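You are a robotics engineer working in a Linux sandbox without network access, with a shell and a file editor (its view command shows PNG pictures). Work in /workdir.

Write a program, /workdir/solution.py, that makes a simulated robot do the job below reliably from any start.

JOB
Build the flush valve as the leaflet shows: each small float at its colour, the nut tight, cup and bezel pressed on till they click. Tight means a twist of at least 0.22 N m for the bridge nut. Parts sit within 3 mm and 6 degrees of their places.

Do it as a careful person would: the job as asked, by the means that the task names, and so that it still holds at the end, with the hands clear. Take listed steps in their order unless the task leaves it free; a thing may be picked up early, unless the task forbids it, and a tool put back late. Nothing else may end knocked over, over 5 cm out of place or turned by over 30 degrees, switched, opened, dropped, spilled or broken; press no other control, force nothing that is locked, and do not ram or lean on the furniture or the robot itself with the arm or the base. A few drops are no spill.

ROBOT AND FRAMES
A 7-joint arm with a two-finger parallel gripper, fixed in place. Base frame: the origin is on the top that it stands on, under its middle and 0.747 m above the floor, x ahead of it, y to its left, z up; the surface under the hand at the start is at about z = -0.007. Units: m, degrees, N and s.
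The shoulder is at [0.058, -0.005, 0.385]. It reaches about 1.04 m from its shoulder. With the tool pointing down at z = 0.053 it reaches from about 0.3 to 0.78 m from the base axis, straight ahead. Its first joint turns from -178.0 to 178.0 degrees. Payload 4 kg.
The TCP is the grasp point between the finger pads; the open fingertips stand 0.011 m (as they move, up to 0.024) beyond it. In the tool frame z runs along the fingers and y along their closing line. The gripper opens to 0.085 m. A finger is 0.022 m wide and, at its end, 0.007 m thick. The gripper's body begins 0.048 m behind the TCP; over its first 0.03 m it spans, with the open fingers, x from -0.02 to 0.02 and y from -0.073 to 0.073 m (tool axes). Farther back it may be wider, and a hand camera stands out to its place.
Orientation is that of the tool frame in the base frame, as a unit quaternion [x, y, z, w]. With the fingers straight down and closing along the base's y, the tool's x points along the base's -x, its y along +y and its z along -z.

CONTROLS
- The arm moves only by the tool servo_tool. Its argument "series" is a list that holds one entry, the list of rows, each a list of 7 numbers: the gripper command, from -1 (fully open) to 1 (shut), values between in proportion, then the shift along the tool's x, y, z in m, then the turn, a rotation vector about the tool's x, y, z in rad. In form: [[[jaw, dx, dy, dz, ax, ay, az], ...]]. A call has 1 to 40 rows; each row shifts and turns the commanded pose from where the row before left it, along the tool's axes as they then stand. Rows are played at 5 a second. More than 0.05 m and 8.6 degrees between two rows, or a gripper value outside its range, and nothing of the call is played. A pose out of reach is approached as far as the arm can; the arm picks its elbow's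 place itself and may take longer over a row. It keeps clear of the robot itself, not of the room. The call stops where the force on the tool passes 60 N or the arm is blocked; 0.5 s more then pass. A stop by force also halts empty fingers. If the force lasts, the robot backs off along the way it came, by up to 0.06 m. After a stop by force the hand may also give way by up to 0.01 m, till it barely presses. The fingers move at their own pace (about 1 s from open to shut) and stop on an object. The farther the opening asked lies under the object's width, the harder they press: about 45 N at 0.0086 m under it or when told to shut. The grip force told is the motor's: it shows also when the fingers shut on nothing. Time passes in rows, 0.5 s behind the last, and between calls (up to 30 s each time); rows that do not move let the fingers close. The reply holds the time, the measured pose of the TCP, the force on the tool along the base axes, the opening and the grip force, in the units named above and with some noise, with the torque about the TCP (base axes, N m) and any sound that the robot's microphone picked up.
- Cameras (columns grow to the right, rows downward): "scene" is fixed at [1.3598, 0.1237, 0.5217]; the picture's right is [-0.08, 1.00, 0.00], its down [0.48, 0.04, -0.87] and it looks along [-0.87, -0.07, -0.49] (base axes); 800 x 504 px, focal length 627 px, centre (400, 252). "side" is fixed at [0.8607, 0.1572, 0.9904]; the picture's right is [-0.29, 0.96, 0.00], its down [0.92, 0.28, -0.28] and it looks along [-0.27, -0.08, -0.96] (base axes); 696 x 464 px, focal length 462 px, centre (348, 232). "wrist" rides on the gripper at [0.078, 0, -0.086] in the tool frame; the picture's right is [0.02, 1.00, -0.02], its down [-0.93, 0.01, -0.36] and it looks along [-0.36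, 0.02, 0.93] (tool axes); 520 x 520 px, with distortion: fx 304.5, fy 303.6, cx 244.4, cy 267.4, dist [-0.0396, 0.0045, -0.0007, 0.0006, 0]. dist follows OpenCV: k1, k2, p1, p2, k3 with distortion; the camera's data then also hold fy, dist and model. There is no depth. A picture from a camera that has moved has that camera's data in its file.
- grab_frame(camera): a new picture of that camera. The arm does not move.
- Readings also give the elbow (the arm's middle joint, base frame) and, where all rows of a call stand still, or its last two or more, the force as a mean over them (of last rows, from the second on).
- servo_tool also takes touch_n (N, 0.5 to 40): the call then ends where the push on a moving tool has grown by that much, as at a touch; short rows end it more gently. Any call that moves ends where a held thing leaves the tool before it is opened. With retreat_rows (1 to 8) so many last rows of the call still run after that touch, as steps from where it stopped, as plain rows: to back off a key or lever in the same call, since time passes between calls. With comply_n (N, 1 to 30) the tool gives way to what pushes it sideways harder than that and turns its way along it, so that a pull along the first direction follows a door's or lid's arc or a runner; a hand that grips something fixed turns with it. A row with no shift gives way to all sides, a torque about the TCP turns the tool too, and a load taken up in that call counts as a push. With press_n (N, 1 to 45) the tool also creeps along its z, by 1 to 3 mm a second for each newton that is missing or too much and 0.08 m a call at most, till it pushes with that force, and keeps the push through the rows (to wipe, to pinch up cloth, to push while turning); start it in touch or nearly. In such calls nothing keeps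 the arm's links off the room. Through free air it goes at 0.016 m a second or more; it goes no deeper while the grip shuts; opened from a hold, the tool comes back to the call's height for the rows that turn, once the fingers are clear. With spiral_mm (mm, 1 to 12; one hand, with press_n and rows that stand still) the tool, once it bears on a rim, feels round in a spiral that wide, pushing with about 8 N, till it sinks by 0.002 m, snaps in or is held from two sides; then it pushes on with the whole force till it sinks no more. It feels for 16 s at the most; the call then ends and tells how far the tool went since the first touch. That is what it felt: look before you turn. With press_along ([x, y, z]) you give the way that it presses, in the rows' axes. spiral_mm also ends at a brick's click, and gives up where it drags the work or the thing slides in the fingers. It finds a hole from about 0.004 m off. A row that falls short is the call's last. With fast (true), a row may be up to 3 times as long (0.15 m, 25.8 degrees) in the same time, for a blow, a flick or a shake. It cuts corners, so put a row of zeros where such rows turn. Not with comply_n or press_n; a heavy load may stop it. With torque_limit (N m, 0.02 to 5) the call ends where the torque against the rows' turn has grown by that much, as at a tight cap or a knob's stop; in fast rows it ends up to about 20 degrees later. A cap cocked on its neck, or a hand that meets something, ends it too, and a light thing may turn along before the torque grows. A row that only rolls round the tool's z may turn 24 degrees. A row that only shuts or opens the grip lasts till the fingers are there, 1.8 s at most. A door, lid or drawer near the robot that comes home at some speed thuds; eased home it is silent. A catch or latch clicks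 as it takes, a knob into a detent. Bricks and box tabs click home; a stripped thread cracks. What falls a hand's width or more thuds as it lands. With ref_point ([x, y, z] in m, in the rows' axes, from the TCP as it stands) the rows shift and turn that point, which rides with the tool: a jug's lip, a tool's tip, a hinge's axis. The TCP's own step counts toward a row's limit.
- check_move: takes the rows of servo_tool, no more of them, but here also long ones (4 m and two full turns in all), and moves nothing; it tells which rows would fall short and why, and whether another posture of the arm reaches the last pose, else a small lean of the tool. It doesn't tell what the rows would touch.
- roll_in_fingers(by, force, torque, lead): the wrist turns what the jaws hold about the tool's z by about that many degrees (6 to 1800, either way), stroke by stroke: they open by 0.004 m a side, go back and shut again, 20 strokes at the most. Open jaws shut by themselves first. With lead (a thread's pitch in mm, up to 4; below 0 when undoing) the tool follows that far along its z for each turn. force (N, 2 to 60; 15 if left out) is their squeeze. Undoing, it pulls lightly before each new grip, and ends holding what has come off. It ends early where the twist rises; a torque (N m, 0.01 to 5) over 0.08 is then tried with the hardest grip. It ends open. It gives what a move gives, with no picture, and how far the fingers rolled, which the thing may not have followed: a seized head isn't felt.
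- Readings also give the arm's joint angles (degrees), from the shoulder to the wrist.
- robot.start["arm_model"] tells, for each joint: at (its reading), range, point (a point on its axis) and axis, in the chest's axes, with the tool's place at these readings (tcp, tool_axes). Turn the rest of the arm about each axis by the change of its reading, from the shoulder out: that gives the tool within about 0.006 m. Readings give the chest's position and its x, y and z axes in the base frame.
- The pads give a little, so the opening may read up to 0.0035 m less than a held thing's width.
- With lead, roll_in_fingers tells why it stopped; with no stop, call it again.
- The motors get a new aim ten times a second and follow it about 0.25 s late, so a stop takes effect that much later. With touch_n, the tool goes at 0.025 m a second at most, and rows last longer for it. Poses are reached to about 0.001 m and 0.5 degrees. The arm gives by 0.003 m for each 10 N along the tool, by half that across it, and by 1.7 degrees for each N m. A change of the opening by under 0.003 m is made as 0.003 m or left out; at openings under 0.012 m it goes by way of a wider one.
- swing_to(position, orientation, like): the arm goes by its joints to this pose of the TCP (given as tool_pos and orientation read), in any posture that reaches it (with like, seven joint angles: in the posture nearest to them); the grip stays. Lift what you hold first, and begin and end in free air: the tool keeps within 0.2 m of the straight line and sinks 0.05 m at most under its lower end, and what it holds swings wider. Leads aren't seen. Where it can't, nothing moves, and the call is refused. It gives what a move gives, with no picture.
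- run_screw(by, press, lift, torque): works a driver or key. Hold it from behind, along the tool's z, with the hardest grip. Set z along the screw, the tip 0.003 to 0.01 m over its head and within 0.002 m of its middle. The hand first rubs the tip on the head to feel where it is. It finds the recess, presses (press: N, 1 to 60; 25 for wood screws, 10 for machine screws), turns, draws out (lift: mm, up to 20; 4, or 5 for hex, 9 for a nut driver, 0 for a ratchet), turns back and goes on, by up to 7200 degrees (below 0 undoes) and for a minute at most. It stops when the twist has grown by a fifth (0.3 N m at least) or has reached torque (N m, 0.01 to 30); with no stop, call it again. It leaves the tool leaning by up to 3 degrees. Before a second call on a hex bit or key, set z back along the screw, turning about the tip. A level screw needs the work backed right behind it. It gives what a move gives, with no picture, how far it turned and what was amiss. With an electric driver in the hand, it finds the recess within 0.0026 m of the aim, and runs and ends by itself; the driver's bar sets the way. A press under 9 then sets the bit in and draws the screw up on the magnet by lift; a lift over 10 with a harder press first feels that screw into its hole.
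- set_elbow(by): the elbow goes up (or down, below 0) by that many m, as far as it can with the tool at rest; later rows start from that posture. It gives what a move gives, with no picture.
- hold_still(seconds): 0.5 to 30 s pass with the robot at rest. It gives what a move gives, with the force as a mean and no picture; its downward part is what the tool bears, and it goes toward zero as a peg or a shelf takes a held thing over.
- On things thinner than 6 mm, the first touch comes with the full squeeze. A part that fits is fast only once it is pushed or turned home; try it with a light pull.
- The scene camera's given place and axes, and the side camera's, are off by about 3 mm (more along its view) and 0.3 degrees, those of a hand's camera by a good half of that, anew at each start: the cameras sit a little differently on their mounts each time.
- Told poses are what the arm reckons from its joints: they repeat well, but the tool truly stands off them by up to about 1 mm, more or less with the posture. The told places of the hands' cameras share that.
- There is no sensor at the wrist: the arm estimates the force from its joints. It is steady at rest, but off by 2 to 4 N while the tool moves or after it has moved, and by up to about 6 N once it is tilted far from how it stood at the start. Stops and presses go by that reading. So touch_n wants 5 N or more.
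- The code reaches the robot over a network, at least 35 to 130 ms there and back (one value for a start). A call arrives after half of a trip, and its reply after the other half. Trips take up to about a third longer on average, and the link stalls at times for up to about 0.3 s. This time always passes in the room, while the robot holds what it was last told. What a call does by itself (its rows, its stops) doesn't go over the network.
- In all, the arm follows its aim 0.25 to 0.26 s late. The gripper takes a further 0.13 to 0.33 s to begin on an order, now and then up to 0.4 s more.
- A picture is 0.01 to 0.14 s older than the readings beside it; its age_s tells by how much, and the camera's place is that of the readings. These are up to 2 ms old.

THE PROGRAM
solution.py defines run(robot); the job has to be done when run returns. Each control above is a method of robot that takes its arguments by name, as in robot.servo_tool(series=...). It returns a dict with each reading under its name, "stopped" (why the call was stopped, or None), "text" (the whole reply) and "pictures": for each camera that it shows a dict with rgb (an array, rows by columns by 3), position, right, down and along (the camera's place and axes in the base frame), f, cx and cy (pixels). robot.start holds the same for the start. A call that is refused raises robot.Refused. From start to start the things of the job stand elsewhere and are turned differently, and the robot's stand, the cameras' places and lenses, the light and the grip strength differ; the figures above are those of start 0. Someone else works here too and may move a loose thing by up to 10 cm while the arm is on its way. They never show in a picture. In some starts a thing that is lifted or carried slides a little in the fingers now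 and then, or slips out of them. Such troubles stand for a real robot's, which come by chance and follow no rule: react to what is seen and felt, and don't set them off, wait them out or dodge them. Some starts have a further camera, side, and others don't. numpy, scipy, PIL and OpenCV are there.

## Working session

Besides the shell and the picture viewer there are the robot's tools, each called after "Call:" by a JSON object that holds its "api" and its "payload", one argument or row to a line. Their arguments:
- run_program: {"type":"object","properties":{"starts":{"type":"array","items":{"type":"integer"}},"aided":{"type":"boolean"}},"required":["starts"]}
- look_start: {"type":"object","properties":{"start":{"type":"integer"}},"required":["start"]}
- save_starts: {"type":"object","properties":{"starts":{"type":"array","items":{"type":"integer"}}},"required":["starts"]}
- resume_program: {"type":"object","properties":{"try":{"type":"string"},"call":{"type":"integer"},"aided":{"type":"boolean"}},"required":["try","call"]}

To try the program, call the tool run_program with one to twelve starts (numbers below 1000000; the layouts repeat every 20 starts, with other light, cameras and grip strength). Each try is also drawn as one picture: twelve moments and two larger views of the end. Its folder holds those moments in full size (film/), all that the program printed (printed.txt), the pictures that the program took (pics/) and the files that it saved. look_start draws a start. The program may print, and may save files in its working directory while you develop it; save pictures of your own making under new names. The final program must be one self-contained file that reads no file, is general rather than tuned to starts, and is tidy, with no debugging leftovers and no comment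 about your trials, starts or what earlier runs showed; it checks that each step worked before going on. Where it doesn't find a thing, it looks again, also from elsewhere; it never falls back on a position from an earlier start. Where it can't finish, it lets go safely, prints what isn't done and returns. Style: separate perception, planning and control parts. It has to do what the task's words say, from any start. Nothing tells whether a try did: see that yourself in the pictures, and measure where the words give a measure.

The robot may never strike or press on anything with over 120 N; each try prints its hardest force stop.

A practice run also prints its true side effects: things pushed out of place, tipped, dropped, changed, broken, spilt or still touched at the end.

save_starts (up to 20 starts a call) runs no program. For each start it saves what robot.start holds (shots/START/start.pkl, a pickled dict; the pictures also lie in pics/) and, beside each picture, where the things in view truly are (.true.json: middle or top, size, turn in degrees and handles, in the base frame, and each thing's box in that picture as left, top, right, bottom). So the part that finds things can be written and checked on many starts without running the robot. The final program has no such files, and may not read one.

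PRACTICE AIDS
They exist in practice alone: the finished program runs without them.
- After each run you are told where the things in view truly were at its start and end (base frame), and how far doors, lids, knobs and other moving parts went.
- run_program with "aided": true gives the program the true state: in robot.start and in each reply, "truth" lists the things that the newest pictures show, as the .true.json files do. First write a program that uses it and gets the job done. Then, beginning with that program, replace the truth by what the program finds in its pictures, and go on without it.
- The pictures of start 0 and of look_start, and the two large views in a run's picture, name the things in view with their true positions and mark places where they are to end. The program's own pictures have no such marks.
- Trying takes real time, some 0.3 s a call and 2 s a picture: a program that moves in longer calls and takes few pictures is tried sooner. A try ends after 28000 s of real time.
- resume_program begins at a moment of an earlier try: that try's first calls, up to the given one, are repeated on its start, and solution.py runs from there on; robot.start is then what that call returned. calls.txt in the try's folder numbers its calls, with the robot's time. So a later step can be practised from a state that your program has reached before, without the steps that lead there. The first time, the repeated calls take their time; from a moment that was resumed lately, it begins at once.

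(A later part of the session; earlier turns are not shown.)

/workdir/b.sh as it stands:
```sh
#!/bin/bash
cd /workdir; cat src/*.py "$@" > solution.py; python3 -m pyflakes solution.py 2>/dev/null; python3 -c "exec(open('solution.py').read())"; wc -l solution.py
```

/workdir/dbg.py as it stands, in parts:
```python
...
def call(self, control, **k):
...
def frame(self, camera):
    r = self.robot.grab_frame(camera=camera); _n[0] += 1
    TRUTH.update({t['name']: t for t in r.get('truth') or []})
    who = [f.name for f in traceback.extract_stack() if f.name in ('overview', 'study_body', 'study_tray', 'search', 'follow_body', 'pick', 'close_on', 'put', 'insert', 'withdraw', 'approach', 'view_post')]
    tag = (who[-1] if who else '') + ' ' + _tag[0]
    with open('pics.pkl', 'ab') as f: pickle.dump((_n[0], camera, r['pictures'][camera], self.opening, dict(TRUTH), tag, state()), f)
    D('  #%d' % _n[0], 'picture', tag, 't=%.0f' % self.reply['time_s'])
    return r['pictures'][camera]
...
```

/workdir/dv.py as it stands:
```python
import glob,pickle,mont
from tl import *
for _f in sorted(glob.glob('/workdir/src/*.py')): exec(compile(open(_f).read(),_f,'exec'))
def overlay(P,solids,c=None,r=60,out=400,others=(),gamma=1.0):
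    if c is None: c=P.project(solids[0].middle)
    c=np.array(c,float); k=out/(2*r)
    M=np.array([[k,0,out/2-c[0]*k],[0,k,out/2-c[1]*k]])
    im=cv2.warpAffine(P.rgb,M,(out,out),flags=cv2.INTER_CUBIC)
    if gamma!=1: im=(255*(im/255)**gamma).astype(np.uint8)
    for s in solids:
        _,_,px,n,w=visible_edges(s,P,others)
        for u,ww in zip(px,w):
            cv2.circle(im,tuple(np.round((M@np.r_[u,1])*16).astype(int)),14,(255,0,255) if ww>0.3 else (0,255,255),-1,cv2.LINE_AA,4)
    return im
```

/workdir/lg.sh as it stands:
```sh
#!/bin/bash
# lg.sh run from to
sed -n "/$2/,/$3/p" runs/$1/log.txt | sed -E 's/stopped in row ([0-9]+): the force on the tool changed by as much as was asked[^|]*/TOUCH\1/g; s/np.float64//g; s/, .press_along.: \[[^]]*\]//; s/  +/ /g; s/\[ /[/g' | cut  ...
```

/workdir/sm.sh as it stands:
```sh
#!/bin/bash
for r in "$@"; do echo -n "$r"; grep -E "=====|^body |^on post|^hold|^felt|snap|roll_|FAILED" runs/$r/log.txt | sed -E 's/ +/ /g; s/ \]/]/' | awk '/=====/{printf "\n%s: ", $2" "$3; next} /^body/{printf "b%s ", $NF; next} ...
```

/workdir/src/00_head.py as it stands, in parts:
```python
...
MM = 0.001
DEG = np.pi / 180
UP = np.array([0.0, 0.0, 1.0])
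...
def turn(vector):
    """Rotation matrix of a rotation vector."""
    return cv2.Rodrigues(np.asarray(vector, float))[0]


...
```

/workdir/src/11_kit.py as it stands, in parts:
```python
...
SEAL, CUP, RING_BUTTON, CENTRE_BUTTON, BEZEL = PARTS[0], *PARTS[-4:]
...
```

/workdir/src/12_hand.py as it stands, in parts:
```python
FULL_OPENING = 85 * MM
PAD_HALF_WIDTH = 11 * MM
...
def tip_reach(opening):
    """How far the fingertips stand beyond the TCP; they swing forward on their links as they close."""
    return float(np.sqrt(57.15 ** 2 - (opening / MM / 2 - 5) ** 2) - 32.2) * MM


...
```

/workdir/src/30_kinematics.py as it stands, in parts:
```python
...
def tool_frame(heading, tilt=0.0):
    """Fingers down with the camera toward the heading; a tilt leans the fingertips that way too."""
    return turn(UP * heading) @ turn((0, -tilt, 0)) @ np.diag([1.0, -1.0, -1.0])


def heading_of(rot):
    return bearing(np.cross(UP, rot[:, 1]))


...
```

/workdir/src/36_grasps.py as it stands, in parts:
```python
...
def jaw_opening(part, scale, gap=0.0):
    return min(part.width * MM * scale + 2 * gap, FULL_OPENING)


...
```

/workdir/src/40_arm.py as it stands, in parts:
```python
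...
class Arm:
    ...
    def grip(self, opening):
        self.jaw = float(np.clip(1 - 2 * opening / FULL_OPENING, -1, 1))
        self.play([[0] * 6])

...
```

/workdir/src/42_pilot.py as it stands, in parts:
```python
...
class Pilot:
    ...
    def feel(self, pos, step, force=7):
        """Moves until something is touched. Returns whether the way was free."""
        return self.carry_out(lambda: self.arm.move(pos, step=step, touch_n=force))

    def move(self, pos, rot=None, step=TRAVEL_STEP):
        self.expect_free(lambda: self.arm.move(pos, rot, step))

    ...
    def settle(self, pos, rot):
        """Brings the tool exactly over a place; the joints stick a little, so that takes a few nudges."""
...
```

```bash
cd /workdir; ./lg.sh 019_start7 '===== valve seal' '#46 ' 220 | head -70; cat pv.py
```

```text
===== valve seal cpu 23
 #23 servo p [509.7 -6.3 108. ] e [0. 0. 0.] F [1.3 0.8 -1.3] Mz -0.03 w 85.3/0 
travel n=373 cost 6.4 tilt 30 gap 6 q [10. 43. 5. 134. -17. -26. -5.]
 #24 servo p [509.7 -6.3 108. ] e [0. 0. 0.] F [1.5 0.9 -1.2] Mz -0.04 w 46.4/0 
 #25 picture pick valve seal t=84
parts seen 2 known 13 missing [] []
 #26 servo p [510.8 -7.5 39.5] e [0.1 -0.3 -0.1] F [1.8 1.4 -0.9] Mz -0.02 w 46.4/0 
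 #27 picture pick valve seal t=86
parts seen 1 known 13 missing [] []
 #28 servo p [512.1 -7.4 39.7] e [0.6 -0.4 0.1] F [2. 1.2 -1.1] Mz -0.04 w 46.4/0 
 #29 servo touch_n=9 p [511.8 -7.2 28.7] e [0.3 -0.2 0. ] F [2.2 1.2 -0.8] Mz -0.12 w 46.4/0 
 #30 servo p [512.1 -7.3 30.3] e [0. 0. 0.] F [1.1 1.1 3.3] Mz -0.05 w 29.9/5 
 #31 picture close_on valve seal t=90
 #32 servo p [512.2 -7.5 106.9] e [0. 0. 0.] F [1.7 0.7 0.1] Mz -0.01 w 29.5/3 
 #33 picture pick valve seal t=92
hold True sup 0.48/0.47 TRUE d[0.5 0.4 -0.2] tilt 2
 #34 servo p [485.8 97.5 199.3] e [0. 0. 0.] F [2.7 0.8 0.1] Mz 0.08 w 31.7/0 stopped in row 9: the held thing left the tool; the commanded pose is now the measured one thud
 #35 picture put valve seal t=95
hold False sup 0.06/0.47 TRUE d[25.4 -97.5 -158.3] tilt 148
 #36 hold_ seconds=2 p [485.8 97.6 199.2] e [0. 0.1 -0.1] F [2.6 0.5 -0.1] Mz 0.02 w 31.7/0 
FAILED it slipped out of the fingers
 #37 servo p [483.9 68.3 205.4] e [-0.1 0.3 -0.3] F [0.2 2.9 -2.1] Mz 0.08 w 31.7/0 
travel n=102 cost 0.5 tilt 0 gap 0 q [-17. 37. -39. 105. 30. 48. 53.]
 #38 servo p [483.9 68.2 205.4] e [-0.1 0.2 -0.3] F [0.3 3. -2.1] Mz 0.08 w 85.3/0 
 #39 picture search valve seal t=104
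 #40 servo p [500. 128.6 205.5] e [0.1 -0.1 -0.2] F [2.1 1.5 -0.9] Mz 0.02 w 85.3/0 
travel n=100 cost 1.0 tilt 0 gap 0 q [24. 34. 11. 101. -9. 46. -98.]
 #41 picture search valve seal t=110
parts seen 7 known 13 missing [] []
FAILED there is no room for the hand
 #42 servo p [519.9 -39.5 205.3] e [0.2 -0.2 -0.4] F [1.5 1.7 -1. ] Mz 0.17 w 85.3/0 
travel n=103 cost 0.7 tilt 0 gap 0 q [-30. 40. -39. 99. 31. 51. 68.]
 #43 picture search valve seal t=120
 #44 servo p [514.6 19.4 205.5] e [0.6 -0.1 -0.2] F [1.3 1.1 0.6] Mz 0.01 w 85.3/0 
travel n=102 cost 0.8 tilt 0 gap 0 q [10. 33. 11. 102. -8. 45. -85.]
 #45 picture search valve seal t=127
parts seen 6 known 13 missing [] []
FAILED there is no room for the hand
 #46 servo p [520.2 -40.4 205.5] e [0.3 -0.3 -0.2] F [3.2 0.9 0.9] Mz 0.03 w 85.3/0 
import sys,pickle,glob,cv2,numpy as np,mont
def pics(run):
    out={}
    with open(glob.glob(f'/workdir/runs/{run}')[0]+'/pics.pkl','rb') as f:
        while True:
            try: r=pickle.load(f); out[r[0]]=r
            except EOFError: return out
if __name__=='__main__':
    # pv.py run cols scale n|tag ...
    P=pics(sys.argv[1]); ims=[]
    for a in sys.argv[4:]:
        for n in ([int(a)] if a.isdigit() else [k for k in P if a in P[k][5]]):
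            i=np.ascontiguousarray(P[n][2]['rgb']).copy(); cv2.putText(i,f'{n} {P[n][5]}',(4,16),0,0.6,(255,255,0),2); ims.append(i)
    mont.montage(ims,'v/a.png',int(sys.argv[2]),float(sys.argv[3]))
```

```bash
cd /workdir && ./sm.sh 019_start8 019_start1 019_start17
```

```text
019_start8b.83 b.79 
valve seal: h.56/.60 h.70/.60SLID b.94 h.73/.60 b.90 b.92 [T 173.5] h.80/.60 b.90 [T 165.3] h.17/.60 FAIL b.91 b.93 P.75(-.1] .1) 
valve piston: h.71/.91 h.77/.91 b.94 h.71/.91 b.90 b.93 [T 172.8] h.65/.91 b.91 [T 164.9] [T 44.9] b.93 b.93 P.81(-.02] .1) 
main float: h.84/.83 h.91/.83 b.94 h.92/.83 b.94 b.95 [T 173.3] h.91/.83 b.94 [T 164.8] [T 114.2] b.93 b.95 P.78(-.] .2) 
short float: h.78/.78 h.84/.78SLID b.88 h.81/.78 b.96 b.93 [T 144.6] h.69/.78 b.92 [T 136.4] [T 33.1] b.96 b.92 P.69(.06] .0) 
long float: h.77/.85 h.80/.85 b.93 h.78/.85 b.92 b.92 [T 145.9] h.80/.85 b.92 [T 137.7] [F 31.9] b.91 b.88 P.88(.07] .0) 
full flush: h.98/.97 h.96/.97SLID b.88 h.92/.97 b.92 b.90 [T 145.7] h.93/.97 b.91 [T 137.] [T 51.5] b.92 b.91 P.90(-.34] .0) 
half flush: FAIL FAIL h.85/.84 h.95/.84 b.93 h.97/.84 b.92 b.93 [T 143.6] h.92/.84 b.91 [T 137.2] [F 77.4] b.90 b.93 P.91(-1.2] .1) 
valve bridge: h1.00/1.00 h.99/1.00 b.83 h.99/1.00 b.85 b.83 [T 172.6] h1.00/1.00 b.84 [T 166.] [T 120.8] b.76 b.75 P.96(-.8] .2) 
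bridge nut: h.94/.90 h.87/.90 b.81 h.87/.90 b.86 b.86 [T 172.6] h.88/.90 b.89 [T 164.7] [F 137.3] b.87 b.84 P.77(6.89] .4) b.80 ROLL ROLL b.78 b.81 P.89(-.] .1) 
button cup: h.80/.77 h.75/.77 b.86 h.77/.77 b.83 b.85 [T 172.8] h.70/.77 b.89 [T 164.9] [T 156.7] b.83 b.87 P.87(.5] .2) b.82 SNAP press_n=15 b.90 b.90 P.73(-.34] .3) 
ring button: h.75/.84 h.78/.84 b.90 h.76/.84 b.70 b.80 [T 191.6] h.79/.84 b.86 [T 183.4] [T 175.7] b.79 b.83 P.72(-.96] .2) 
centre button: h.92/.90 h.95/.90SLID b.85 h.99/.90 b.79 b.81 [T 203.1] h.86/.90 b.76 [T 195.4] [T 182.1] b.81 b.85 P.99(-1.29] .1) 
button bezel: h.79/.83 h.51/.83 b.87 h.62/.83SLID b.73 b.78 [T 191.3] h.53/.83 b.83 [F 186.5] h.63/.83 b.81 [T 183.3] [T 175.8] b.77 b.81 P.83(.15] .2) b.92 SNAP press_n=35 b.86 b.89 P.84(-1.17] .2) 
019_start1b.84 b.85 
valve seal: h.63/.63 h.63/.63SLID b.88 h.63/.63 b.90 b.90 [T 173.2] h.60/.63 b.90 [T 164.1] [T 66.1] b.91 b.90 P.72(-.59] .1) 
valve piston: h.79/.82 h.76/.82 b.90 h.78/.82 b.91 b.91 [T 173.7] h.74/.82 b.91 [T 164.5] [T 70.4] b.92 b.92 P.67(-.01] .1) 
main float: h.88/.85 h.93/.85 b.86 h.96/.85 b.92 b.90 [T 173.7] h.95/.85 b.90 [T 165.2] [F 70.6] b.93 b.91 P.79(-.19] .1) 
short float: h.71/.74 h.81/.74 b.94 h.81/.74 b.91 b.93 [T 145.2] h.83/.74SLID b.93 [T 137.8] [F 115.3] h.71/.74 b.93 [T 113.5] [F 91.3] h.46/.74 b.89 [F 91.3] h.53/.74SLID b.89 [T 89.3] [T 29.8] b.85 b.89 P.55(.05] .0) 
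long float: h.68/.81 h.83/.81 b.93 h.79/.81 b.90 b.92 [T 145.6] h.80/.81 b.91 [T 136.9] [T 31.5] b.88 b.90 P.88(.01] .2) 
full flush: FAIL h.81/.79 h.95/.79 b.94 h.91/.79 b.92 b.94 [T 145.1] h.84/.79 b.93 [T 136.9] [T 51.1] b.92 b.93 P.86(-.54] .1) 
half flush: h.83/.73 h.80/.73 b.91 h.83/.73 b.91 b.92 [T 145.1] h.80/.73 b.90 [T 137.] [T 77.4] b.89 b.90 P.85(-.37] .2) 
valve bridge: FAIL h.91/.96 h.88/.96 b.81 h.91/.96 b.88 b.79 [T 173.1] h.90/.96 b.75 [T 164.8] [F 121.1] b.84 b.73 P.94(-1.79] .1) 
bridge nut: h.91/.92 [F 3.4] FAIL h.80/.89 h.67/.89 b.82 h.70/.89 b.84 b.84 [T 173.8] h.65/.89 b.86 [T 164.1] [F 135.1] b.72 b.77 P.81(3.71] .1) b.83 ROLL ROLL b.92 b.84 P.81(-.71] .1) 
button cup: h.76/.78 h.74/.78 b.78 h.77/.78 b.90 b.83 [T 173.2] h.78/.78 b.85 [T 164.4] [T 156.5] b.88 b.86 P.85(.17] .3) b.82 SNAP press_n=35 b.91 b.88 P.78(-.99] .4) 
ring button: h.85/.85 h.88/.85 b.98 h.80/.85 b.73 b.81 [T 192.] h.91/.85 b.82 [F 185.6] h.80/.85 b.83 [F 186.] h.81/.85 b.83 [F 185.9] h.79/.85 b.82 [F 185.9] h.75/.85 b.83 [F 185.9] h.79/.85 b.81 [F 186.] h.77/.85 b.83 [F 185.5] h.75/.85 b.83 [F 185.6] h.79/.85 b.83 [F 185.6] h.73/.85 b.82 [F 185.8] h.72/.85 b.82 [F 185.9] h.78/.85 b.82 [F 185.6] h.75/.85 b.81 [F 185.8] h.78/.85 b.82 [F 185.6] h.77/.85 b.83 [T 181.9] [T 174.1] b.73 b.81 P.70(-1.29] .0) 
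centre button: h.76/.85 h.89/.85 b.78 h.97/.85 b.84 b.81 [T 204.5] h.82/.85 b.81 [T 195.7] [T 183.] b.88 b.81 P1.00(-1.89] .0) 
button bezel: h.72/.82 h.72/.82SLID b.90 h.70/.82 b.79 b.83 [T 192.] h.57/.82 b.82 [T 183.7] [T 175.2] b.80 b.85 P.74(-.71] .2) b.84 SNAP press_n=25 b.90 b.89 P.76(-1.91] .4) 
019_start17b.88 b.89 
valve seal: h.45/.48 h.50/.48 b.80 h.49/.48 b.82 b.81 [T 172.6] h.52/.48 b.80 [T 164.8] [F 113.8] b.81 b.78 P.68(79.56] 4.2) b.77 P.64(79.07] 3.7) b.69 b.83 b.80 P.81(-.16] .1) 
valve piston: h.73/.75 h.84/.75SLID b.85 h.83/.75 b.81 b.83 [T 173.4] h.86/.75 b.84 [T 164.5] [T 74.7] b.84 b.84 P.67(-.47] .2) 
main float: h.82/.80 h.90/.80 b.87 h.91/.80 b.79 b.83 [T 172.9] h.92/.80 b.83 [T 164.] [T 70.5] b.80 b.82 P.74(-.24] .2) 
short float: h.90/.80 h.81/.80 b.79 h.87/.80 b.86 b.82 [T 144.7] h.66/.80 b.81 [T 135.9] [F 31.5] b.81 b.78 P.71(.16] .0) 
long float: h.72/.88 h.94/.88 b.86 h.95/.88 b.81 b.85 [T 145.] h.82/.88 b.83 [T 136.] [F 31.3] b.73 b.81 P.87(-.25] .1) 
full flush: h.71/.85 h.95/.85 b.84 h.94/.85 b.82 b.80 [T 144.8] h.95/.85 b.80 [T 137.4] [T 50.3] b.81 b.77 P.88(-.02] .2) 
half flush: h.85/.88 h.93/.88 b.88 h.87/.88 b.80 b.84 [T 145.3] h.87/.88 b.82 [T 136.7] [T 77.4] b.78 b.75 P.91(-.16] .0) 
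valve bridge: h.89/1.00 h.93/1.00 b.78 h.93/1.00 b.76 b.79 [T 172.6] h.91/1.00 b.72 [T 164.9] [T 121.4] b.79 b.73 P.95(-1.08] .1) 
bridge nut: h.92/.93 h.84/.93 b.74 h.80/.93 b.78 b.73 [T 172.1] h.82/.93 b.73 [T 164.] [F 135.7] b.72 b.70 P.78(4.02] .0) b.67 ROLL ROLL b.77 b.76 P.89(-.59] .1) 
button cup: h.82/.83 h.82/.83 b.86 h.81/.83 b.73 b.80 [T 173.6] h.79/.83 b.83 [T 165.1] [T 156.5] b.78 b.78 P.79(.57] .3) b.63 SNAP press_n=35 b.59 b.71 P.75(-.73] .5) 
ring button: h.84/.75 h.91/.75 b.87 h.75/.75 b.76 b.81 [T 190.9] h.83/.75 b.76 [F 185.5] h.81/.75 b.77 [F 185.4] h.79/.75 b.76 [T 184.4] [F 181.9] h.74/.75 b.76 [F 184.6] h.57/.75 b.78 [F 184.5] h.58/.75 b.77 [F 184.8] h.57/.75 b.77 [F 184.2] h.55/.75 b.74 [F 184.6] h.57/.75 b.76 [F 184.4] h.62/.75 b.76 [F 185.5] h.69/.75SLID b.73 [F 184.7] h.65/.75 b.77 [F 185.6] h.68/.75 b.75 [T 184.1] [F 184.1] h.66/.75 b.76 [F 185.7] h.67/.75 b.74 [T 183.7] [F 183.3] [F 7.7] FAIL FAIL h.78/.80 h.88/.80 b.95 h.79/.80 b.76 b.83 [T 192.] h.80/.80 b.80 [T 183.3] [T 176.8] b.75 b.78 P.69(-.38] .1) 
centre button: FAIL h.68/.75 h.67/.75 b.93 h.65/.75 b.82 b.87 [T 204.1] h.73/.75SLID b.87 [T 196.] [T 183.] b.80 b.82 P.96(-1.78] .1) 
button bezel: h.82/.75SLID h.65/.75 b.80 h.75/.75SLID b.84 b.82 [T 190.7] h.68/.75 b.82 [F 186.4] h.64/.75 b.80 [F 186.2] h.69/.75 b.78 [F 186.1] h.66/.75 b.79 [F 186.] h.78/.75SLID b.82 [F 186.7] h.83/.75 b.80 [F 187.] h.80/.75 b.80 [T 184.1] [T 176.7] b.78 b.79 P.81(-.24] .4) b.81 SNAP press_n=25 b.70 b.75 P.66(-1.35] .0) 
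```

```bash
cd /workdir && for r in 014_start2 014_start4 014_start5 016_start3 016_start6 016_start7 016_start8 019_start8 019_start1 019_start17; do echo $r; grep -B2 -A3 "picture close_on valve seal" runs/$r/log.txt | head -6| sed -E 's/  +/ /g' | cut -c1-150 | grep -v picture; done; python3 pv.py 019_start7 3 1.0 31 33 43
```

```text
014_start2
 #27 servo touch_n=9 p [808.3 -36.1 34. ] e [-0.8 0.2 -0.1] F [-0.3 1.7 -2.6] Mz -0.09 w 49.1/0 
 #28 servo p [808.9 -35.8 34.4] e [-0.2 0.5 0.3] F [ 0.1 2. -1.2] Mz -0.09 w 35.5/1 
 #30 servo p [808.2 -35.9 113.8] e [-0.9 0.4 -0.3] F [-1.4 1.1 -1.7] Mz 0.11 w 35.5/0 
 #31 servo p [551.8 174. 225.2] e [-0.5 0.4 -0.3] F [ 0.7 1.9 -1.1] Mz -0.19 w 35.1/0 
travel n=32 cost 4.3 tilt 38 gap 0 q [ 60. 57. 45. 76. 0. 69. -107.]
014_start4
 #27 servo touch_n=9 p [789. -54.1 36.4] e [ 0.3 -0.9 0.9] F [0.1 1.1 1. ] Mz 0.17 w 47.2/0 
 #28 servo p [788.7 -53.7 36.2] e [-0. -0.5 0.7] F [-0.6 0.3 0. ] Mz 0.02 w 33.1/0 
 #30 servo p [788.6 -53.4 116.3] e [-0.1 -0.2 0.8] F [ 1.2 1. -1.5] Mz 0.02 w 33.1/0 
 #31 servo p [442.6 48.4 218. ] e [0.6 0.6 1. ] F [0.8 0.5 0.4] Mz 0.11 w 33.1/0 
travel n=40 cost 4.8 tilt 30 gap 0 q [-55. 38. -55. 126. 8. 20. 65.]
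014_start5
 #27 servo touch_n=9 p [ 831.2 -308.8 31.3] e [-0.5 -0.2 0.2] F [0.2 2.8 0.1] Mz -0.24 w 45.2/0 
 #28 servo p [ 831.5 -308.7 31.7] e [-0.2 -0.1 0.6] F [0.5 2.8 0.7] Mz -0.22 w 31.6/1 
 #30 servo p [ 830.9 -308.7 111.3] e [-0.8 -0.1 0.2] F [-0.2 3.3 -1.5] Mz -0.36 w 31.6/0 
 #31 servo p [ 510.9 -156.7 204.8] e [0. 0. 0.] F [ 1.2 1.9 -0.5] Mz -0.01 w 31.2/0 
travel n=34 cost 4.4 tilt 38 gap 0 q [-74. 75. -78. 86. 36. 69. 79.]
016_start3
 #29 servo touch_n=9 p [637.4 589.4 33.2] e [-0.5 0.9 0.3] F [ 0.9 -0.7 0.4] Mz 0.35 w 49.3/0 
 #30 servo p [637.6 589.5 35.2] e [0. 0. 0.] F [-1.6 -1.7 0.4] Mz 0.11 w 33.3/4 
 #32 servo p [637.5 589.5 111.6] e [-0.1 0. -1.3] F [ 0.8 -0.6 -2.8] Mz -0.02 w 32.6/1 
hold True sup 0.51/0.44 TRUE d[-0.3 0.3 1.3] tilt 2
016_start6
 #29 servo touch_n=9 p [ 594.2 -642.9 25.2] e [-0.9 -0. 0.1] F [-0.3 1.1 -0.5] Mz 0.16 w 48.4/0 
 #30 servo p [ 594.1 -643.6 29.7] e [0. 0. 0.] F [-0.5 0.2 1.5] Mz 0.21 w 34.5/0 
 #32 servo p [ 594.6 -642.8 100.6] e [0. 0. 0.] F [-0.8 0.4 -0.4] Mz 0.17 w 32.0/4 
hold True sup 0.30/0.56 TRUE d[ 0.3 -0.5 -3.5] tilt 3
016_start7
 #29 servo touch_n=9 p [511.9 -6.2 29.3] e [0.4 0.8 0.6] F [2.6 1.2 1. ] Mz -0.09 w 46.4/0 
 #30 servo p [512.3 -6.6 30.6] e [0. 0. 0.] F [2. 0.9 3.8] Mz -0.04 w 30.2/3 
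 #32 servo p [512.6 -6.2 107.4] e [ 0.3 0.4 -1.3] F [ 2.4 2.6 -1.8] Mz -0.24 w 28.8/2 
hold True sup 0.47/0.55 TRUE d[-0.3 -0.2 -1.4] tilt 3
016_start8
 #27 servo touch_n=9 p [ 752.9 -152. 24.7] e [0.9 0.2 0.1] F [-0.4 0.2 -1.4] Mz -0.07 w 48.4/0 
 #28 servo p [ 753.1 -152.5 26.4] e [0. 0. 0.] F [ 0.7 -0.2 -0.3] Mz 0.06 w 33.6/4 
 #30 servo p [ 752.7 -151.8 103.4] e [0. 0. 0.] F [-0.9 0.1 -1.5] Mz -0.07 w 32.5/3 stopped in row 7: the held thing left the tool; the commanded pose
 #31 hold_ seconds=2 p [ 752.6 -151.6 103.3] e [-0.1 0.2 -0.1] F [-0.9 0.2 -1.5] Mz -0.09 w 32.5/2 
FAILED it slipped out of the fingers
019_start8
 #27 servo touch_n=9 p [ 752.5 -151.9 24.3] e [ 0.6 0.1 -0.2] F [ 0.4 -0.3 0.5] Mz 0.08 w 48.4/0 
 #28 servo p [ 752.7 -152. 25.5] e [0.8 0. 1. ] F [ 0.7 -0.8 1.2] Mz 0.1 w 34.5/3 
 #30 servo p [ 751.7 -151.6 103.8] e [-0.2 0.4 -0.7] F [-0.4 -1.5 -2.5] Mz 0.12 w 33.9/3 
hold True sup 0.56/0.60 TRUE d[ 0.9 -0.2 0.8] tilt 0
019_start1
 #29 servo touch_n=9 p [ 833.6 -280.8 34.6] e [-0.5 0.5 0.5] F [ 0. -0.8 2.7] Mz 0.12 w 45.2/0 
 #30 servo p [ 833.8 -280.7 35.6] e [0. 0. 0.] F [-0.1 -0.9 3.8] Mz 0.15 w 30.7/2 
 #32 servo p [ 833.7 -281.4 112.8] e [-0.1 -0.7 -1.3] F [-0.5 -0.3 0.6] Mz 0.14 w 30.7/1 
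hold True sup 0.63/0.63 TRUE d[0.6 0.4 1.1] tilt 0
019_start17
 #31 servo touch_n=9 p [ 867.2 -104.6 34.2] e [ 0.6 -0.4 0.3] F [0.2 1.9 0.5] Mz -0.1 w 47.4/0 
 #32 servo p [ 867.1 -104.7 36.1] e [0. 0. 0.] F [0. 1. 2.7] Mz -0.02 w 30.7/5 
 #34 servo p [ 866.9 -104.5 111.8] e [0. 0. 0.] F [-0.4 -0.5 0.3] Mz -0.1 w 30.7/4 
hold True sup 0.45/0.48 TRUE d[-0.8 0.2 1.7] tilt 0
```

View /workdir/v/a.png

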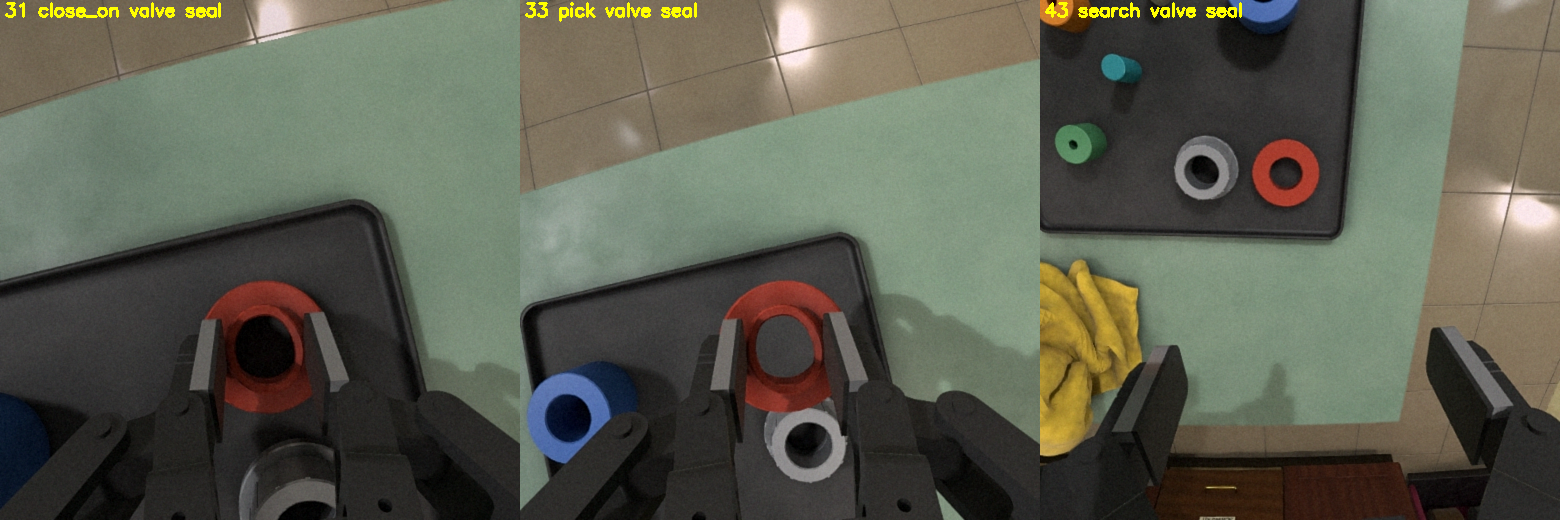

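```bash
cd /workdir && cat > /tmp/x1.py <<'E'
def before(f):
    arm, pilot, pl = f.arm, f.pilot, f.place
    def rel(tag):
        arm.frame('wrist'); t = TRUTH['valve seal']
        print(tag, 'w %.1f/%.0f' % (arm.opening / MM, arm.squeeze), 'z %.1f' % (arm.pos[2] / MM), ((np.array(t['centre']) - arm.pos) @ turn(UP * heading_of(arm.rot)) / MM).round(1), 'tilt', t['tilt'], arm.force)
    arm.jaw = 1 - 2 * (jaw_opening(SEAL, pl.scale) - 3 * MM) / FULL_OPENING
    print(TRUTH.get('valve seal'))
    for k in range(4):
        arm.call('hold_still', seconds=3); rel('still')
    print(TRUTH.get('valve seal'))
    p = arm.aim_pos
    for k in range(3):
        arm.move(p - 0.04 * UP); arm.move(p); rel('moved')
    raise SystemExit
E
python3 rs.py 019_start7 33 1 /tmp/x1.py
```

```text
2059 solution.py
```

Call:
{"api": "resume_program", "payload": {
  "try": "019_start7",
  "call": 32,
  "aided": true
}}

```text
start 7: the program ran to its end; ended at 115 s after 19 calls; force stops 0; side effects: flush seal is still touched; picture: runs/020_start7/film.png
truly, at the start (base frame, m): flush valve body middle [0.41, 0.316, 0.072], turned -116.0 degrees; valve seal middle [0.518, -0.009, 0.003], turned 84.0 degrees; valve piston middle [0.453, -0.002, 0.009], turned 104.0 degrees; main float middle [0.512, 0.116, 0.015], turned 36.0 degrees; long float stop middle [0.547, 0.526, 0.018], turned 164.0 degrees; half flush float middle [0.36, 0.028, 0.01], turned 132.0 degrees; short float stop middle [0.437, 0.124, 0.006], turned 113.0 degrees; full flush float middle [0.371, 0.12, 0.01], turned -8.0 degrees; valve bridge middle [0.368, 0.611, 0.001], turned -112.0 degrees; ring button middle [0.471, 0.523, 0.009], turned -145.0 degrees; centre button middle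 [0.405, 0.075, 0.013], turned 52.0 degrees; bridge nut middle [0.412, 0.516, 0.003], turned -106.0 degrees; button cup middle [0.453, 0.618, 0.011], turned 16.0 degrees; button bezel middle [0.54, 0.601, 0.004], turned -91.0 degrees; flush valve leaflet middle [0.175, 0.385, 0.125], turned 92.0 degrees; button tray middle [0.468, 0.581, -0.002], turned 70.0 degrees
truly, at the end (base frame, m): flush valve body middle [0.41, 0.316, 0.072], turned -116.0 degrees; valve seal middle [0.519, -0.01, 0.078], turned 82.0 degrees; valve piston middle [0.453, -0.002, 0.009], turned 104.0 degrees; main float middle [0.512, 0.116, 0.015], turned 36.0 degrees; long float stop middle [0.547, 0.526, 0.018], turned 164.0 degrees; half flush float middle [0.36, 0.028, 0.01], turned 132.0 degrees; short float stop middle [0.437, 0.124, 0.006], turned 113.0 degrees; full flush float middle [0.371, 0.12, 0.01], turned -8.0 degrees; valve bridge middle [0.368, 0.611, 0.001], turned -112.0 degrees; ring button middle [0.471, 0.523, 0.009], turned -145.0 degrees; centre button middle [0.405, 0.075, 0.013], turned 52.0 degrees; bridge nut middle [0.412, 0.516, 0.003], turned -106.0 degrees; button cup middle [0.453, 0.618, 0.011], turned 16.0 degrees; button bezel middle [0.54, 0.601, 0.004], turned -91.0 degrees; float tray middle [0.438, 0.053, -0.002], turned 84.0 degrees; yellow t-shirt middle [0.263, -0.173, 0.024], its own corners (two of the hem, then the upper outer ends) [[0.263, -0.093, -0.006], [0.267, -0.166, -0.006], [0.161, -0.215, -0.006], [0.343, -0.123, -0.006]], the middle of its top edge [0.235, -0.255, -0.002], 20% lying open
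truly, parts that move: welcome box left front ear turns from 90 (shut) to 0 (open) degrees: -0 at the start, -0 to -0 on the way, -0 at the end
None
still w 29.5/3 z 107.2 [  6.2   0.1 -27.2] tilt 2 [1.6 0.6 0. ]
still w 29.5/3 z 107.2 [  6.2   0.2 -27.2] tilt 2 [1.8 0.6 0.1]
still w 29.5/3 z 107.2 [  6.2   0.2 -27.2] tilt 2 [1.7 0.8 0. ]
still w 29.5/2 z 107.2 [  6.2   0.1 -27.2] tilt 2 [1.7 0.9 0.1]
{'name': 'valve seal', 'centre': [0.518, -0.009, 0.08], 'size': [0.053, 0.053, 0.012], 'yaw': 85.0, 'tilt': 2, 'foot_top_z': [0.072, 0.088]}
moved w 29.5/3 z 107.0 [  6.1   0.4 -27. ] tilt 2 [ 1.   1.4 -1. ]
moved w 29.2/2 z 107.2 [  6.9   0.4 -30.2] tilt 2 [ 2.6  1.4 -0.3]
moved w 29.2/2 z 107.2 [  7.    0.1 -29.2] tilt 2 [ 1.7  0.6 -0.2]
```

```bash
cd /workdir && cat src/30_kinematics.py | head -30; cat > /tmp/x1.py <<'E'
def before(f):
    arm, pilot, pl = f.arm, f.pilot, f.place
    head = heading_of(arm.rot); H = turn(UP * head)
    def rel():
        arm.frame('wrist'); t = TRUTH['valve seal']
        return '%s/%d w%.1f/%.0f' % (((np.array(t['centre']) - arm.pos) @ H / MM).round(0), t['tilt'], arm.opening / MM, arm.squeeze)
    w = jaw_opening(SEAL, pl.scale); z0 = pl.loose[SEAL].pos[2]
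    for tilt, off, h, sq in ((0, 11, 5.5, 3), (0, 11, 4.5, 3), (10, 6, 4.5, 3), (20, 3, 4.5, 3), (30, 1, 4.5, 3), (30, 4, 4.5, 3)):
        rel(); c = np.array(TRUTH['valve seal']['centre']); c[2] = z0
        if TRUTH['valve seal']['tilt'] > 20: break
        rot = tool_frame(head, tilt * DEG)
        pos = c + UP * h * MM * pl.scale - H[:, 0] * off * MM - rot @ (-PAD_HALF_WIDTH, 0, tip_reach(w))
        arm.move(pos + 0.03 * UP, rot); arm.grip(w + 12 * MM); pilot.settle(pos + 0.02 * UP, rot); ok = pilot.feel(pos, 4 * MM, 9); za, fa = arm.pos[2], arm.force[2]
        arm.grip(w - sq * MM); print(tilt, off, h, sq, ok, 'dz %.1f %.1f F %.1f %.1f' % ((za - pos[2]) / MM, (arm.pos[2] - pos[2]) / MM, fa, arm.force[2]), rel())
        out = []
        for k in range(4):
            arm.move(pos + 0.04 * UP); arm.move(pos + 0.01 * UP); arm.move(pos + 0.04 * UP); out.append(rel())
        print('   ', *out)
        pilot.feel(pos, 4 * MM); arm.grip(w + 12 * MM); arm.move(pos + 0.04 * UP)
    raise SystemExit
E
python3 rs.py 019_start7 25 1 /tmp/x1.py
```

```text
# ======================================================================================================
# Planning
# ======================================================================================================

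def tool_frame(heading, tilt=0.0):
    """Fingers down with the camera toward the heading; a tilt leans the fingertips that way too."""
    return turn(UP * heading) @ turn((0, -tilt, 0)) @ np.diag([1.0, -1.0, -1.0])


def heading_of(rot):
    return bearing(np.cross(UP, rot[:, 1]))


class Kinematics:
    """The arm's joints, for many postures at once."""

    def __init__(self, start):
        model = start["arm_model"]
        chest, frame = np.array(start["chest position"]), np.array(start["chest axes"])
        self.limits = np.radians(model["range"])
        self.points, self.axes = chest + np.array(model["point"]) @ frame, unit(np.array(model["axis"]) @ frame)
        self.tcp = chest + np.array(model["tcp"]) @ frame
        self.tool = turn(turn_vector((np.array(model["tool_axes"]) @ frame).T))
        self.tcp, self.tool, self.points, self.axes = (a[0] for a in self.forward(-np.radians([model["at"]])))
        self.upper_arm, self.forearm = np.diff(self.points[[1, 3, 5], 2])
        self.wrist = self.tool.T @ (self.points[5] - self.tcp)

    def forward(self, joints):
2065 solution.py
```

Call:
{"api": "resume_program", "payload": {
  "try": "019_start7",
  "call": 24,
  "aided": true
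}}

```text
start 7: the program ran to its end; ended at 268 s after 190 calls; force stops 0; side effects: none; picture: runs/021_start7/film.png
truly, at the start (base frame, m): flush valve body middle [0.41, 0.316, 0.072], turned -116.0 degrees; valve seal middle [0.518, -0.009, 0.003], turned 84.0 degrees; valve piston middle [0.453, -0.002, 0.009], turned 104.0 degrees; main float middle [0.512, 0.116, 0.015], turned 36.0 degrees; long float stop middle [0.547, 0.526, 0.018], turned 164.0 degrees; half flush float middle [0.36, 0.028, 0.01], turned 132.0 degrees; short float stop middle [0.437, 0.124, 0.006], turned 113.0 degrees; full flush float middle [0.371, 0.12, 0.01], turned -8.0 degrees; valve bridge middle [0.368, 0.611, 0.001], turned -112.0 degrees; ring button middle [0.471, 0.523, 0.009], turned -145.0 degrees; centre button middle [0.405, 0.075, 0.013], turned 52.0 degrees; bridge nut middle [0.412, 0.516, 0.003], turned -106.0 degrees; button cup middle [0.453, 0.618, 0.011], turned 16.0 degrees; button bezel middle [0.54, 0.601, 0.004], turned -91.0 degrees; flush valve leaflet middle [0.175, 0.385, 0.125], turned 92.0 degrees; button tray middle [0.468, 0.581, -0.002], turned 70.0 degrees
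truly, at the end (base frame, m): flush valve body middle [0.41, 0.316, 0.072], turned -116.0 degrees; valve seal middle [0.518, -0.007, 0.003], turned 89.0 degrees; valve piston middle [0.453, -0.002, 0.009], turned 104.0 degrees; main float middle [0.512, 0.116, 0.015], turned 36.0 degrees; long float stop middle [0.547, 0.526, 0.018], turned 164.0 degrees; half flush float middle [0.36, 0.028, 0.01], turned 132.0 degrees; short float stop middle [0.437, 0.124, 0.006], turned 113.0 degrees; full flush float middle [0.371, 0.12, 0.01], turned -8.0 degrees; valve bridge middle [0.368, 0.611, 0.001], turned -112.0 degrees; ring button middle [0.471, 0.523, 0.009], turned -145.0 degrees; centre button middle [0.405, 0.075, 0.013], turned 52.0 degrees; bridge nut middle [0.412, 0.516, 0.003], turned -106.0 degrees; button cup middle [0.453, 0.618, 0.011], turned 16.0 degrees; button bezel middle [0.54, 0.601, 0.004], turned -91.0 degrees; float tray middle [0.438, 0.053, -0.002], turned 84.0 degrees; welcome box left front ear middle [0.423, -0.013, -0.196], turned to -0.0 degrees (shut 90.0, open 0.0)
truly, parts that move: welcome box left front ear turns from 90 (shut) to 0 (open) degrees: -0 at the start, -0 to -0 on the way, -0 at the end
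0 11 5.5 3 True dz -0.1 2.4 F -0.2 3.7 [ -1.   0. -26.]/0 w30.2/4
    [ -0.   1. -26.]/0 w29.5/2 [ -0.   1. -27.]/0 w29.5/2 [ -0.   1. -27.]/0 w29.5/2 [ -1.  -0. -27.]/0 w29.5/1
0 11 4.5 3 True dz -0.9 1.2 F -1.2 2.1 [ -0.   0. -24.]/0 w31.3/5
    [  0.   1. -24.]/0 w31.0/4 [  1.   0. -25.]/0 w31.0/4 [  0.   0. -24.]/0 w31.0/4 [  0.   0. -25.]/0 w31.0/4
10 6 4.5 3 True dz -0.6 0.6 F -0.4 2.3 [ -1.   1. -25.]/0 w31.7/3
    [ -0.   0. -26.]/0 w31.7/2 [ -0.   0. -25.]/0 w31.7/2 [ -0.   0. -26.]/0 w31.7/2 [ -0.   0. -25.]/0 w31.7/2
20 3 4.5 3 True dz -0.4 0.5 F -1.4 0.8 [  2.   0. -26.]/0 w31.7/4
    [  1.   1. -26.]/1 w31.3/2 [  1.   0. -26.]/1 w31.3/2 [  1.  -0. -25.]/1 w31.3/2 [  2.  -0. -27.]/1 w31.3/3
30 1 4.5 3 True dz -0.2 0.6 F -0.5 1.9 [  2.   0. -26.]/0 w31.7/4
    [  2.   0. -26.]/0 w31.3/2 [  2.   0. -26.]/0 w31.3/2 [  2.  -0. -27.]/0 w31.3/2 [  1.   0. -26.]/0 w31.3/2
30 4 4.5 3 True dz -0.4 1.3 F 1.6 4.0 [  8.   0. -26.]/0 w29.9/4
    [  8.   0. -27.]/2 w29.9/3 [  8.   0. -27.]/2 w29.9/3 [  8.   1. -27.]/2 w29.9/2 [  8.   0. -27.]/2 w29.9/2
```

```bash
cd /workdir && ./lg.sh 019_start1 '===== ring button' '===== centre' 150 | grep -vE "^body|^travel|^parts" | head -64 | sed -E 's/Mz [-0-9.]+ //; s/stopped in row.*TOUCH.*/TOUCH/'
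```

```text
===== ring button cpu 71
 #440 servo p [439.6 61.5 122.5] e [0. 0. 0.] F [0.1 0. 1.4] w 84.7/0 
 #441 servo p [439.7 61.2 123.3] e [0.1 -0.3 0.8] F [0.2 0.2 0.7] w 49.6/0 
 #442 picture pick ring button t=798
 #443 servo p [441.3 62. 57.4] e [0.4 -0.2 0.2] F [-1.1 -0.7 0.1] w 49.6/0 
 #444 picture pick ring button t=800
 #445 servo p [441.3 62.1 57.6] e [-0.1 -0.4 0.4] F [-1.1 -0.8 0. ] w 49.6/0 
 #446 servo touch_n=9 p [442.4 62.1 44.2] e [1. -0.4 0.9] F [0. -1. 1.7] w 49.6/0 
 #447 servo p [442.5 62.2 44.3] e [1.1 -0.3 1. ] F [-0.1 -1. 4.6] w 36.5/23 
 #448 picture close_on ring button t=805
 #449 servo p [442.3 62.5 123.8] e [0.9 0. 0.5] F [0.1 -1.8 -1.5] w 36.5/23 
 #450 picture pick ring button t=807
hold True sup 0.85/0.85 TRUE d[0.2 0.2 0.2] tilt 0
 #451 servo p [520.5 -45.2 232.9] e [0.8 0.1 0.3] F [-0.9 0.3 -0.3] w 36.5/23 
 #452 servo p [520.5 -45.2 233. ] e [0.8 0.1 0.4] F [-0.8 0.4 -0.3] w 36.5/23 
 #453 picture put ring button t=811
hold True sup 0.88/0.85 TRUE d[0.8 -0.2 -0.1] tilt 0
 #454 servo p [454.7 -90.1 233.1] e [1. 0.4 0.5] F [0.8 -1.1 1.2] w 36.5/23 
 #455 picture put ring button t=813
hold True sup 0.80/0.85 TRUE d[0.3 -0.3 -0.1] tilt 0
 #456 servo p [516.8 -108.8 232.8] e [0. 0. 0.] F [-1.7 -0.6 1.3] w 36.5/23 
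 #457 servo touch_n=7 p [514.8 -108.8 218.6] e [-0.2 0.1 0.6] F [-0.2 -0.6 2.5] w 36.5/23 
felt True part at [-0.1 0.1 192. ]
 #458 picture insert ring button t=816
hold True sup 0.91/0.85 TRUE d[0.3 0.2 -0.6] tilt 0
 #459 servo p [514.6 -109.1 216.4] e [-0.4 -0.2 0.9] F [-0.2 -0.4 2. ] w 36.5/23 
 #460 servo p [514.6 -108.6 215.4] e [-0.5 0.2 0.9] F [-0.1 -0.7 1.7] w 36.5/23 
 #461 servo p [514.7 -108.6 215.4] e [-0.6 0.3 0.1] F [0. -0.6 1.7] w 36.5/24 
 #462 servo p [514.6 -108.6 215.4] e [-0.7 0.4 0.9] F [-0.1 -0.7 1.7] w 36.5/24 
 #463 servo p [514.6 -108.6 215.4] e [-0.8 0.5 0.1] F [0. -0.8 1.7] w 36.5/23 
 #464 servo p [514.6 -108.6 215.4] e [-0.9 0.5 0.9] F [0. -0.7 1.6] w 36.5/23 
 #465 servo p [514.6 -108.6 215.4] e [-0.9 0.6 0.1] F [-0.1 -0.7 1.7] w 36.5/23 
 #466 servo p [514.6 -108.6 215.4] e [-1. 0.6 0.9] F [0. -0.8 1.7] w 36.5/23 
 #467 servo p [514.6 -108.6 215.4] e [-1. 0.6 0.1] F [-0.1 -0.6 1.6] w 36.5/24 
 #468 servo touch_n=6 p [514.8 -108.8 212.7] e [0. 0. 0.] F [-0.3 -0.2 1.5] w 36.5/23 TOUCH
felt False part at [0.1 0.2 185.6]
 #469 servo p [514.9 -108.8 216.1] e [0.1 0. 0.4] F [0.3 -0.6 -0.7] w 36.5/23 
 #470 picture insert ring button t=829
hold True sup 0.80/0.85 TRUE d[-0. 0.1 0.1] tilt 0
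 #471 servo p [514.8 -108.8 215.9] e [-0.2 0.1 0.7] F [0.3 -0.7 -0.6] w 36.5/24 
 #472 servo touch_n=6 p [514.9 -108.8 213. ] e [0. 0. 0.] F [0.4 -0.9 1.7] w 36.5/23 TOUCH
felt False part at [-0. 0.1 186. ]
 #473 servo p [515. -108.5 216.1] e [0.1 0.3 0.1] F [0.3 -0.9 0.1] w 36.5/23 
 #474 picture insert ring button t=834
hold True sup 0.81/0.85 TRUE d[-0.1 -0.1 0.1] tilt 1
 #475 servo p [514.9 -108.6 215.9] e [-0.1 0.3 0.4] F [0.3 -0.9 0.2] w 36.5/23 
 #476 servo p [514.9 -108.8 214.6] e [-0.1 0.3 0.1] F [0.3 -0.9 0.1] w 36.5/23 
 #477 servo touch_n=6 p [514.8 -108.4 212.9] e [0. 0. 0.] F [-0.1 -0.6 2. ] w 36.5/23 TOUCH
felt False part at [0.4 0.1 185.9]
 #478 servo p [514.8 -109.5 215.8] e [0. -1.1 -0.1] F [0.2 -0.3 0.1] w 36.5/23 
 #479 picture insert ring button t=839
hold True sup 0.79/0.85 TRUE d[0.3 -0.2 0.1] tilt 1
 #480 servo p [515.6 -109.9 215.7] e [0. -1. 0.3] F [-0.3 -0.2 0.2] w 36.5/24 
 #481 servo p [515.8 -108.8 214.6] e [0.3 -0.4 0.2] F [0. -0.9 1.2] w 36.5/24 
 #482 servo p [515.9 -108.8 214.7] e [0.4 -0.4 -0.5] F [0. -0.8 1.1] w 36.5/23 
 #483 servo p [515.9 -108.8 214.6] e [0.5 -0.3 0.2] F [0.1 -1. 1.2] w 36.5/23 
 #484 servo p [515.9 -108.8 214.7] e [0.6 -0.3 -0.5] F [0. -0.8 1.3] w 36.5/23 
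 #485 servo p [515.9 -108.8 214.6] e [0.7 -0.3 0.2] F [0.1 -0.9 1.2] w 36.5/23 
 #486 servo p [515.5 -110. 215.6] e [0.3 -1.5 0.4] F [-0.1 -0.5 0.8] w 36.5/23 
 #487 servo p [515.6 -110. 214.4] e [0. 0. 0.] F [0.1 -1.2 1.3] w 36.5/23 
 #488 servo p [515.1 -108.3 215.6] e [-0.1 0.1 0.4] F [-0.5 -1.3 1.3] w 36.5/23 
 #489 servo touch_n=6 p [515.3 -108. 212.9] e [0. 0. 0.] F [-0.3 -1.3 2.3] w 36.5/23 TOUCH
felt False part at [0.9 -0.5 185.9]
 #490 servo p [515.2 -108.3 216.3] e [-0.1 -0.3 0.4] F [-0.2 -0.6 0.3] w 36.5/24 
```

```bash
cd /workdir && cat hv.py
```

```text
import sys
from dv import *
from pv import pics
def mk(rec):
    n,cam,pic,op,truth,tag,st=rec
    start=pickle.load(open(RUN+'/start.pkl','rb'))
    m=CameraMount(start['pictures']['wrist'],np.array(start['tool_pos']),Rotation.from_quat(start['orientation']).as_matrix()); m.eye,m.axes=st['mount']
    return m.picture(pic,op)
NAME={p.name:p for p in PARTS}
def place_of(st):
    pl=Workplace(); pl.table_z,pl.scale,pl.posts=st['table_z'],st['scale'],st['posts']
    pl.body=st['body'] and Solid(BODY,*st['body']); pl.loose={NAME[k]:Solid(NAME[k].shape,*v) for k,v in st['loose'].items()}; pl.fitted=[NAME[k] for k in st['fitted']]
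    pl.trays=[Solid(tray_rim(*h),p,r) for h,p,r in st['trays']]; pl.fixtures+=[Obstacle(Solid(LEAFLET,*s),0.02) for s in st['leaflet']]
    return pl
def load(run):
    global RUN
    RUN=glob.glob('/workdir/runs/'+run)[0]; return pics(run)
if __name__=='__main__':
    R=load(sys.argv[1]); ims=[]
    ks=[k for k in R if any(a==str(k) or a in R[k][5] for a in sys.argv[2:])]
    for k in ks:
        P=mk(R[k]); nxt=R[min(j for j in R if j>k)][6]['hold'] or R[k][6]['hold']
        if not nxt: continue
        s=Solid(NAME[nxt[0]].shape,*nxt[2]).carried_by(P.hand.pos,P.hand.rot)
        im=overlay(P,[s],r=90,out=380); cv2.putText(im,str(k),(4,16),0,0.6,(255,255,0),2); ims.append(im)
    mont.montage(ims,'v/a.png',4,1)
```

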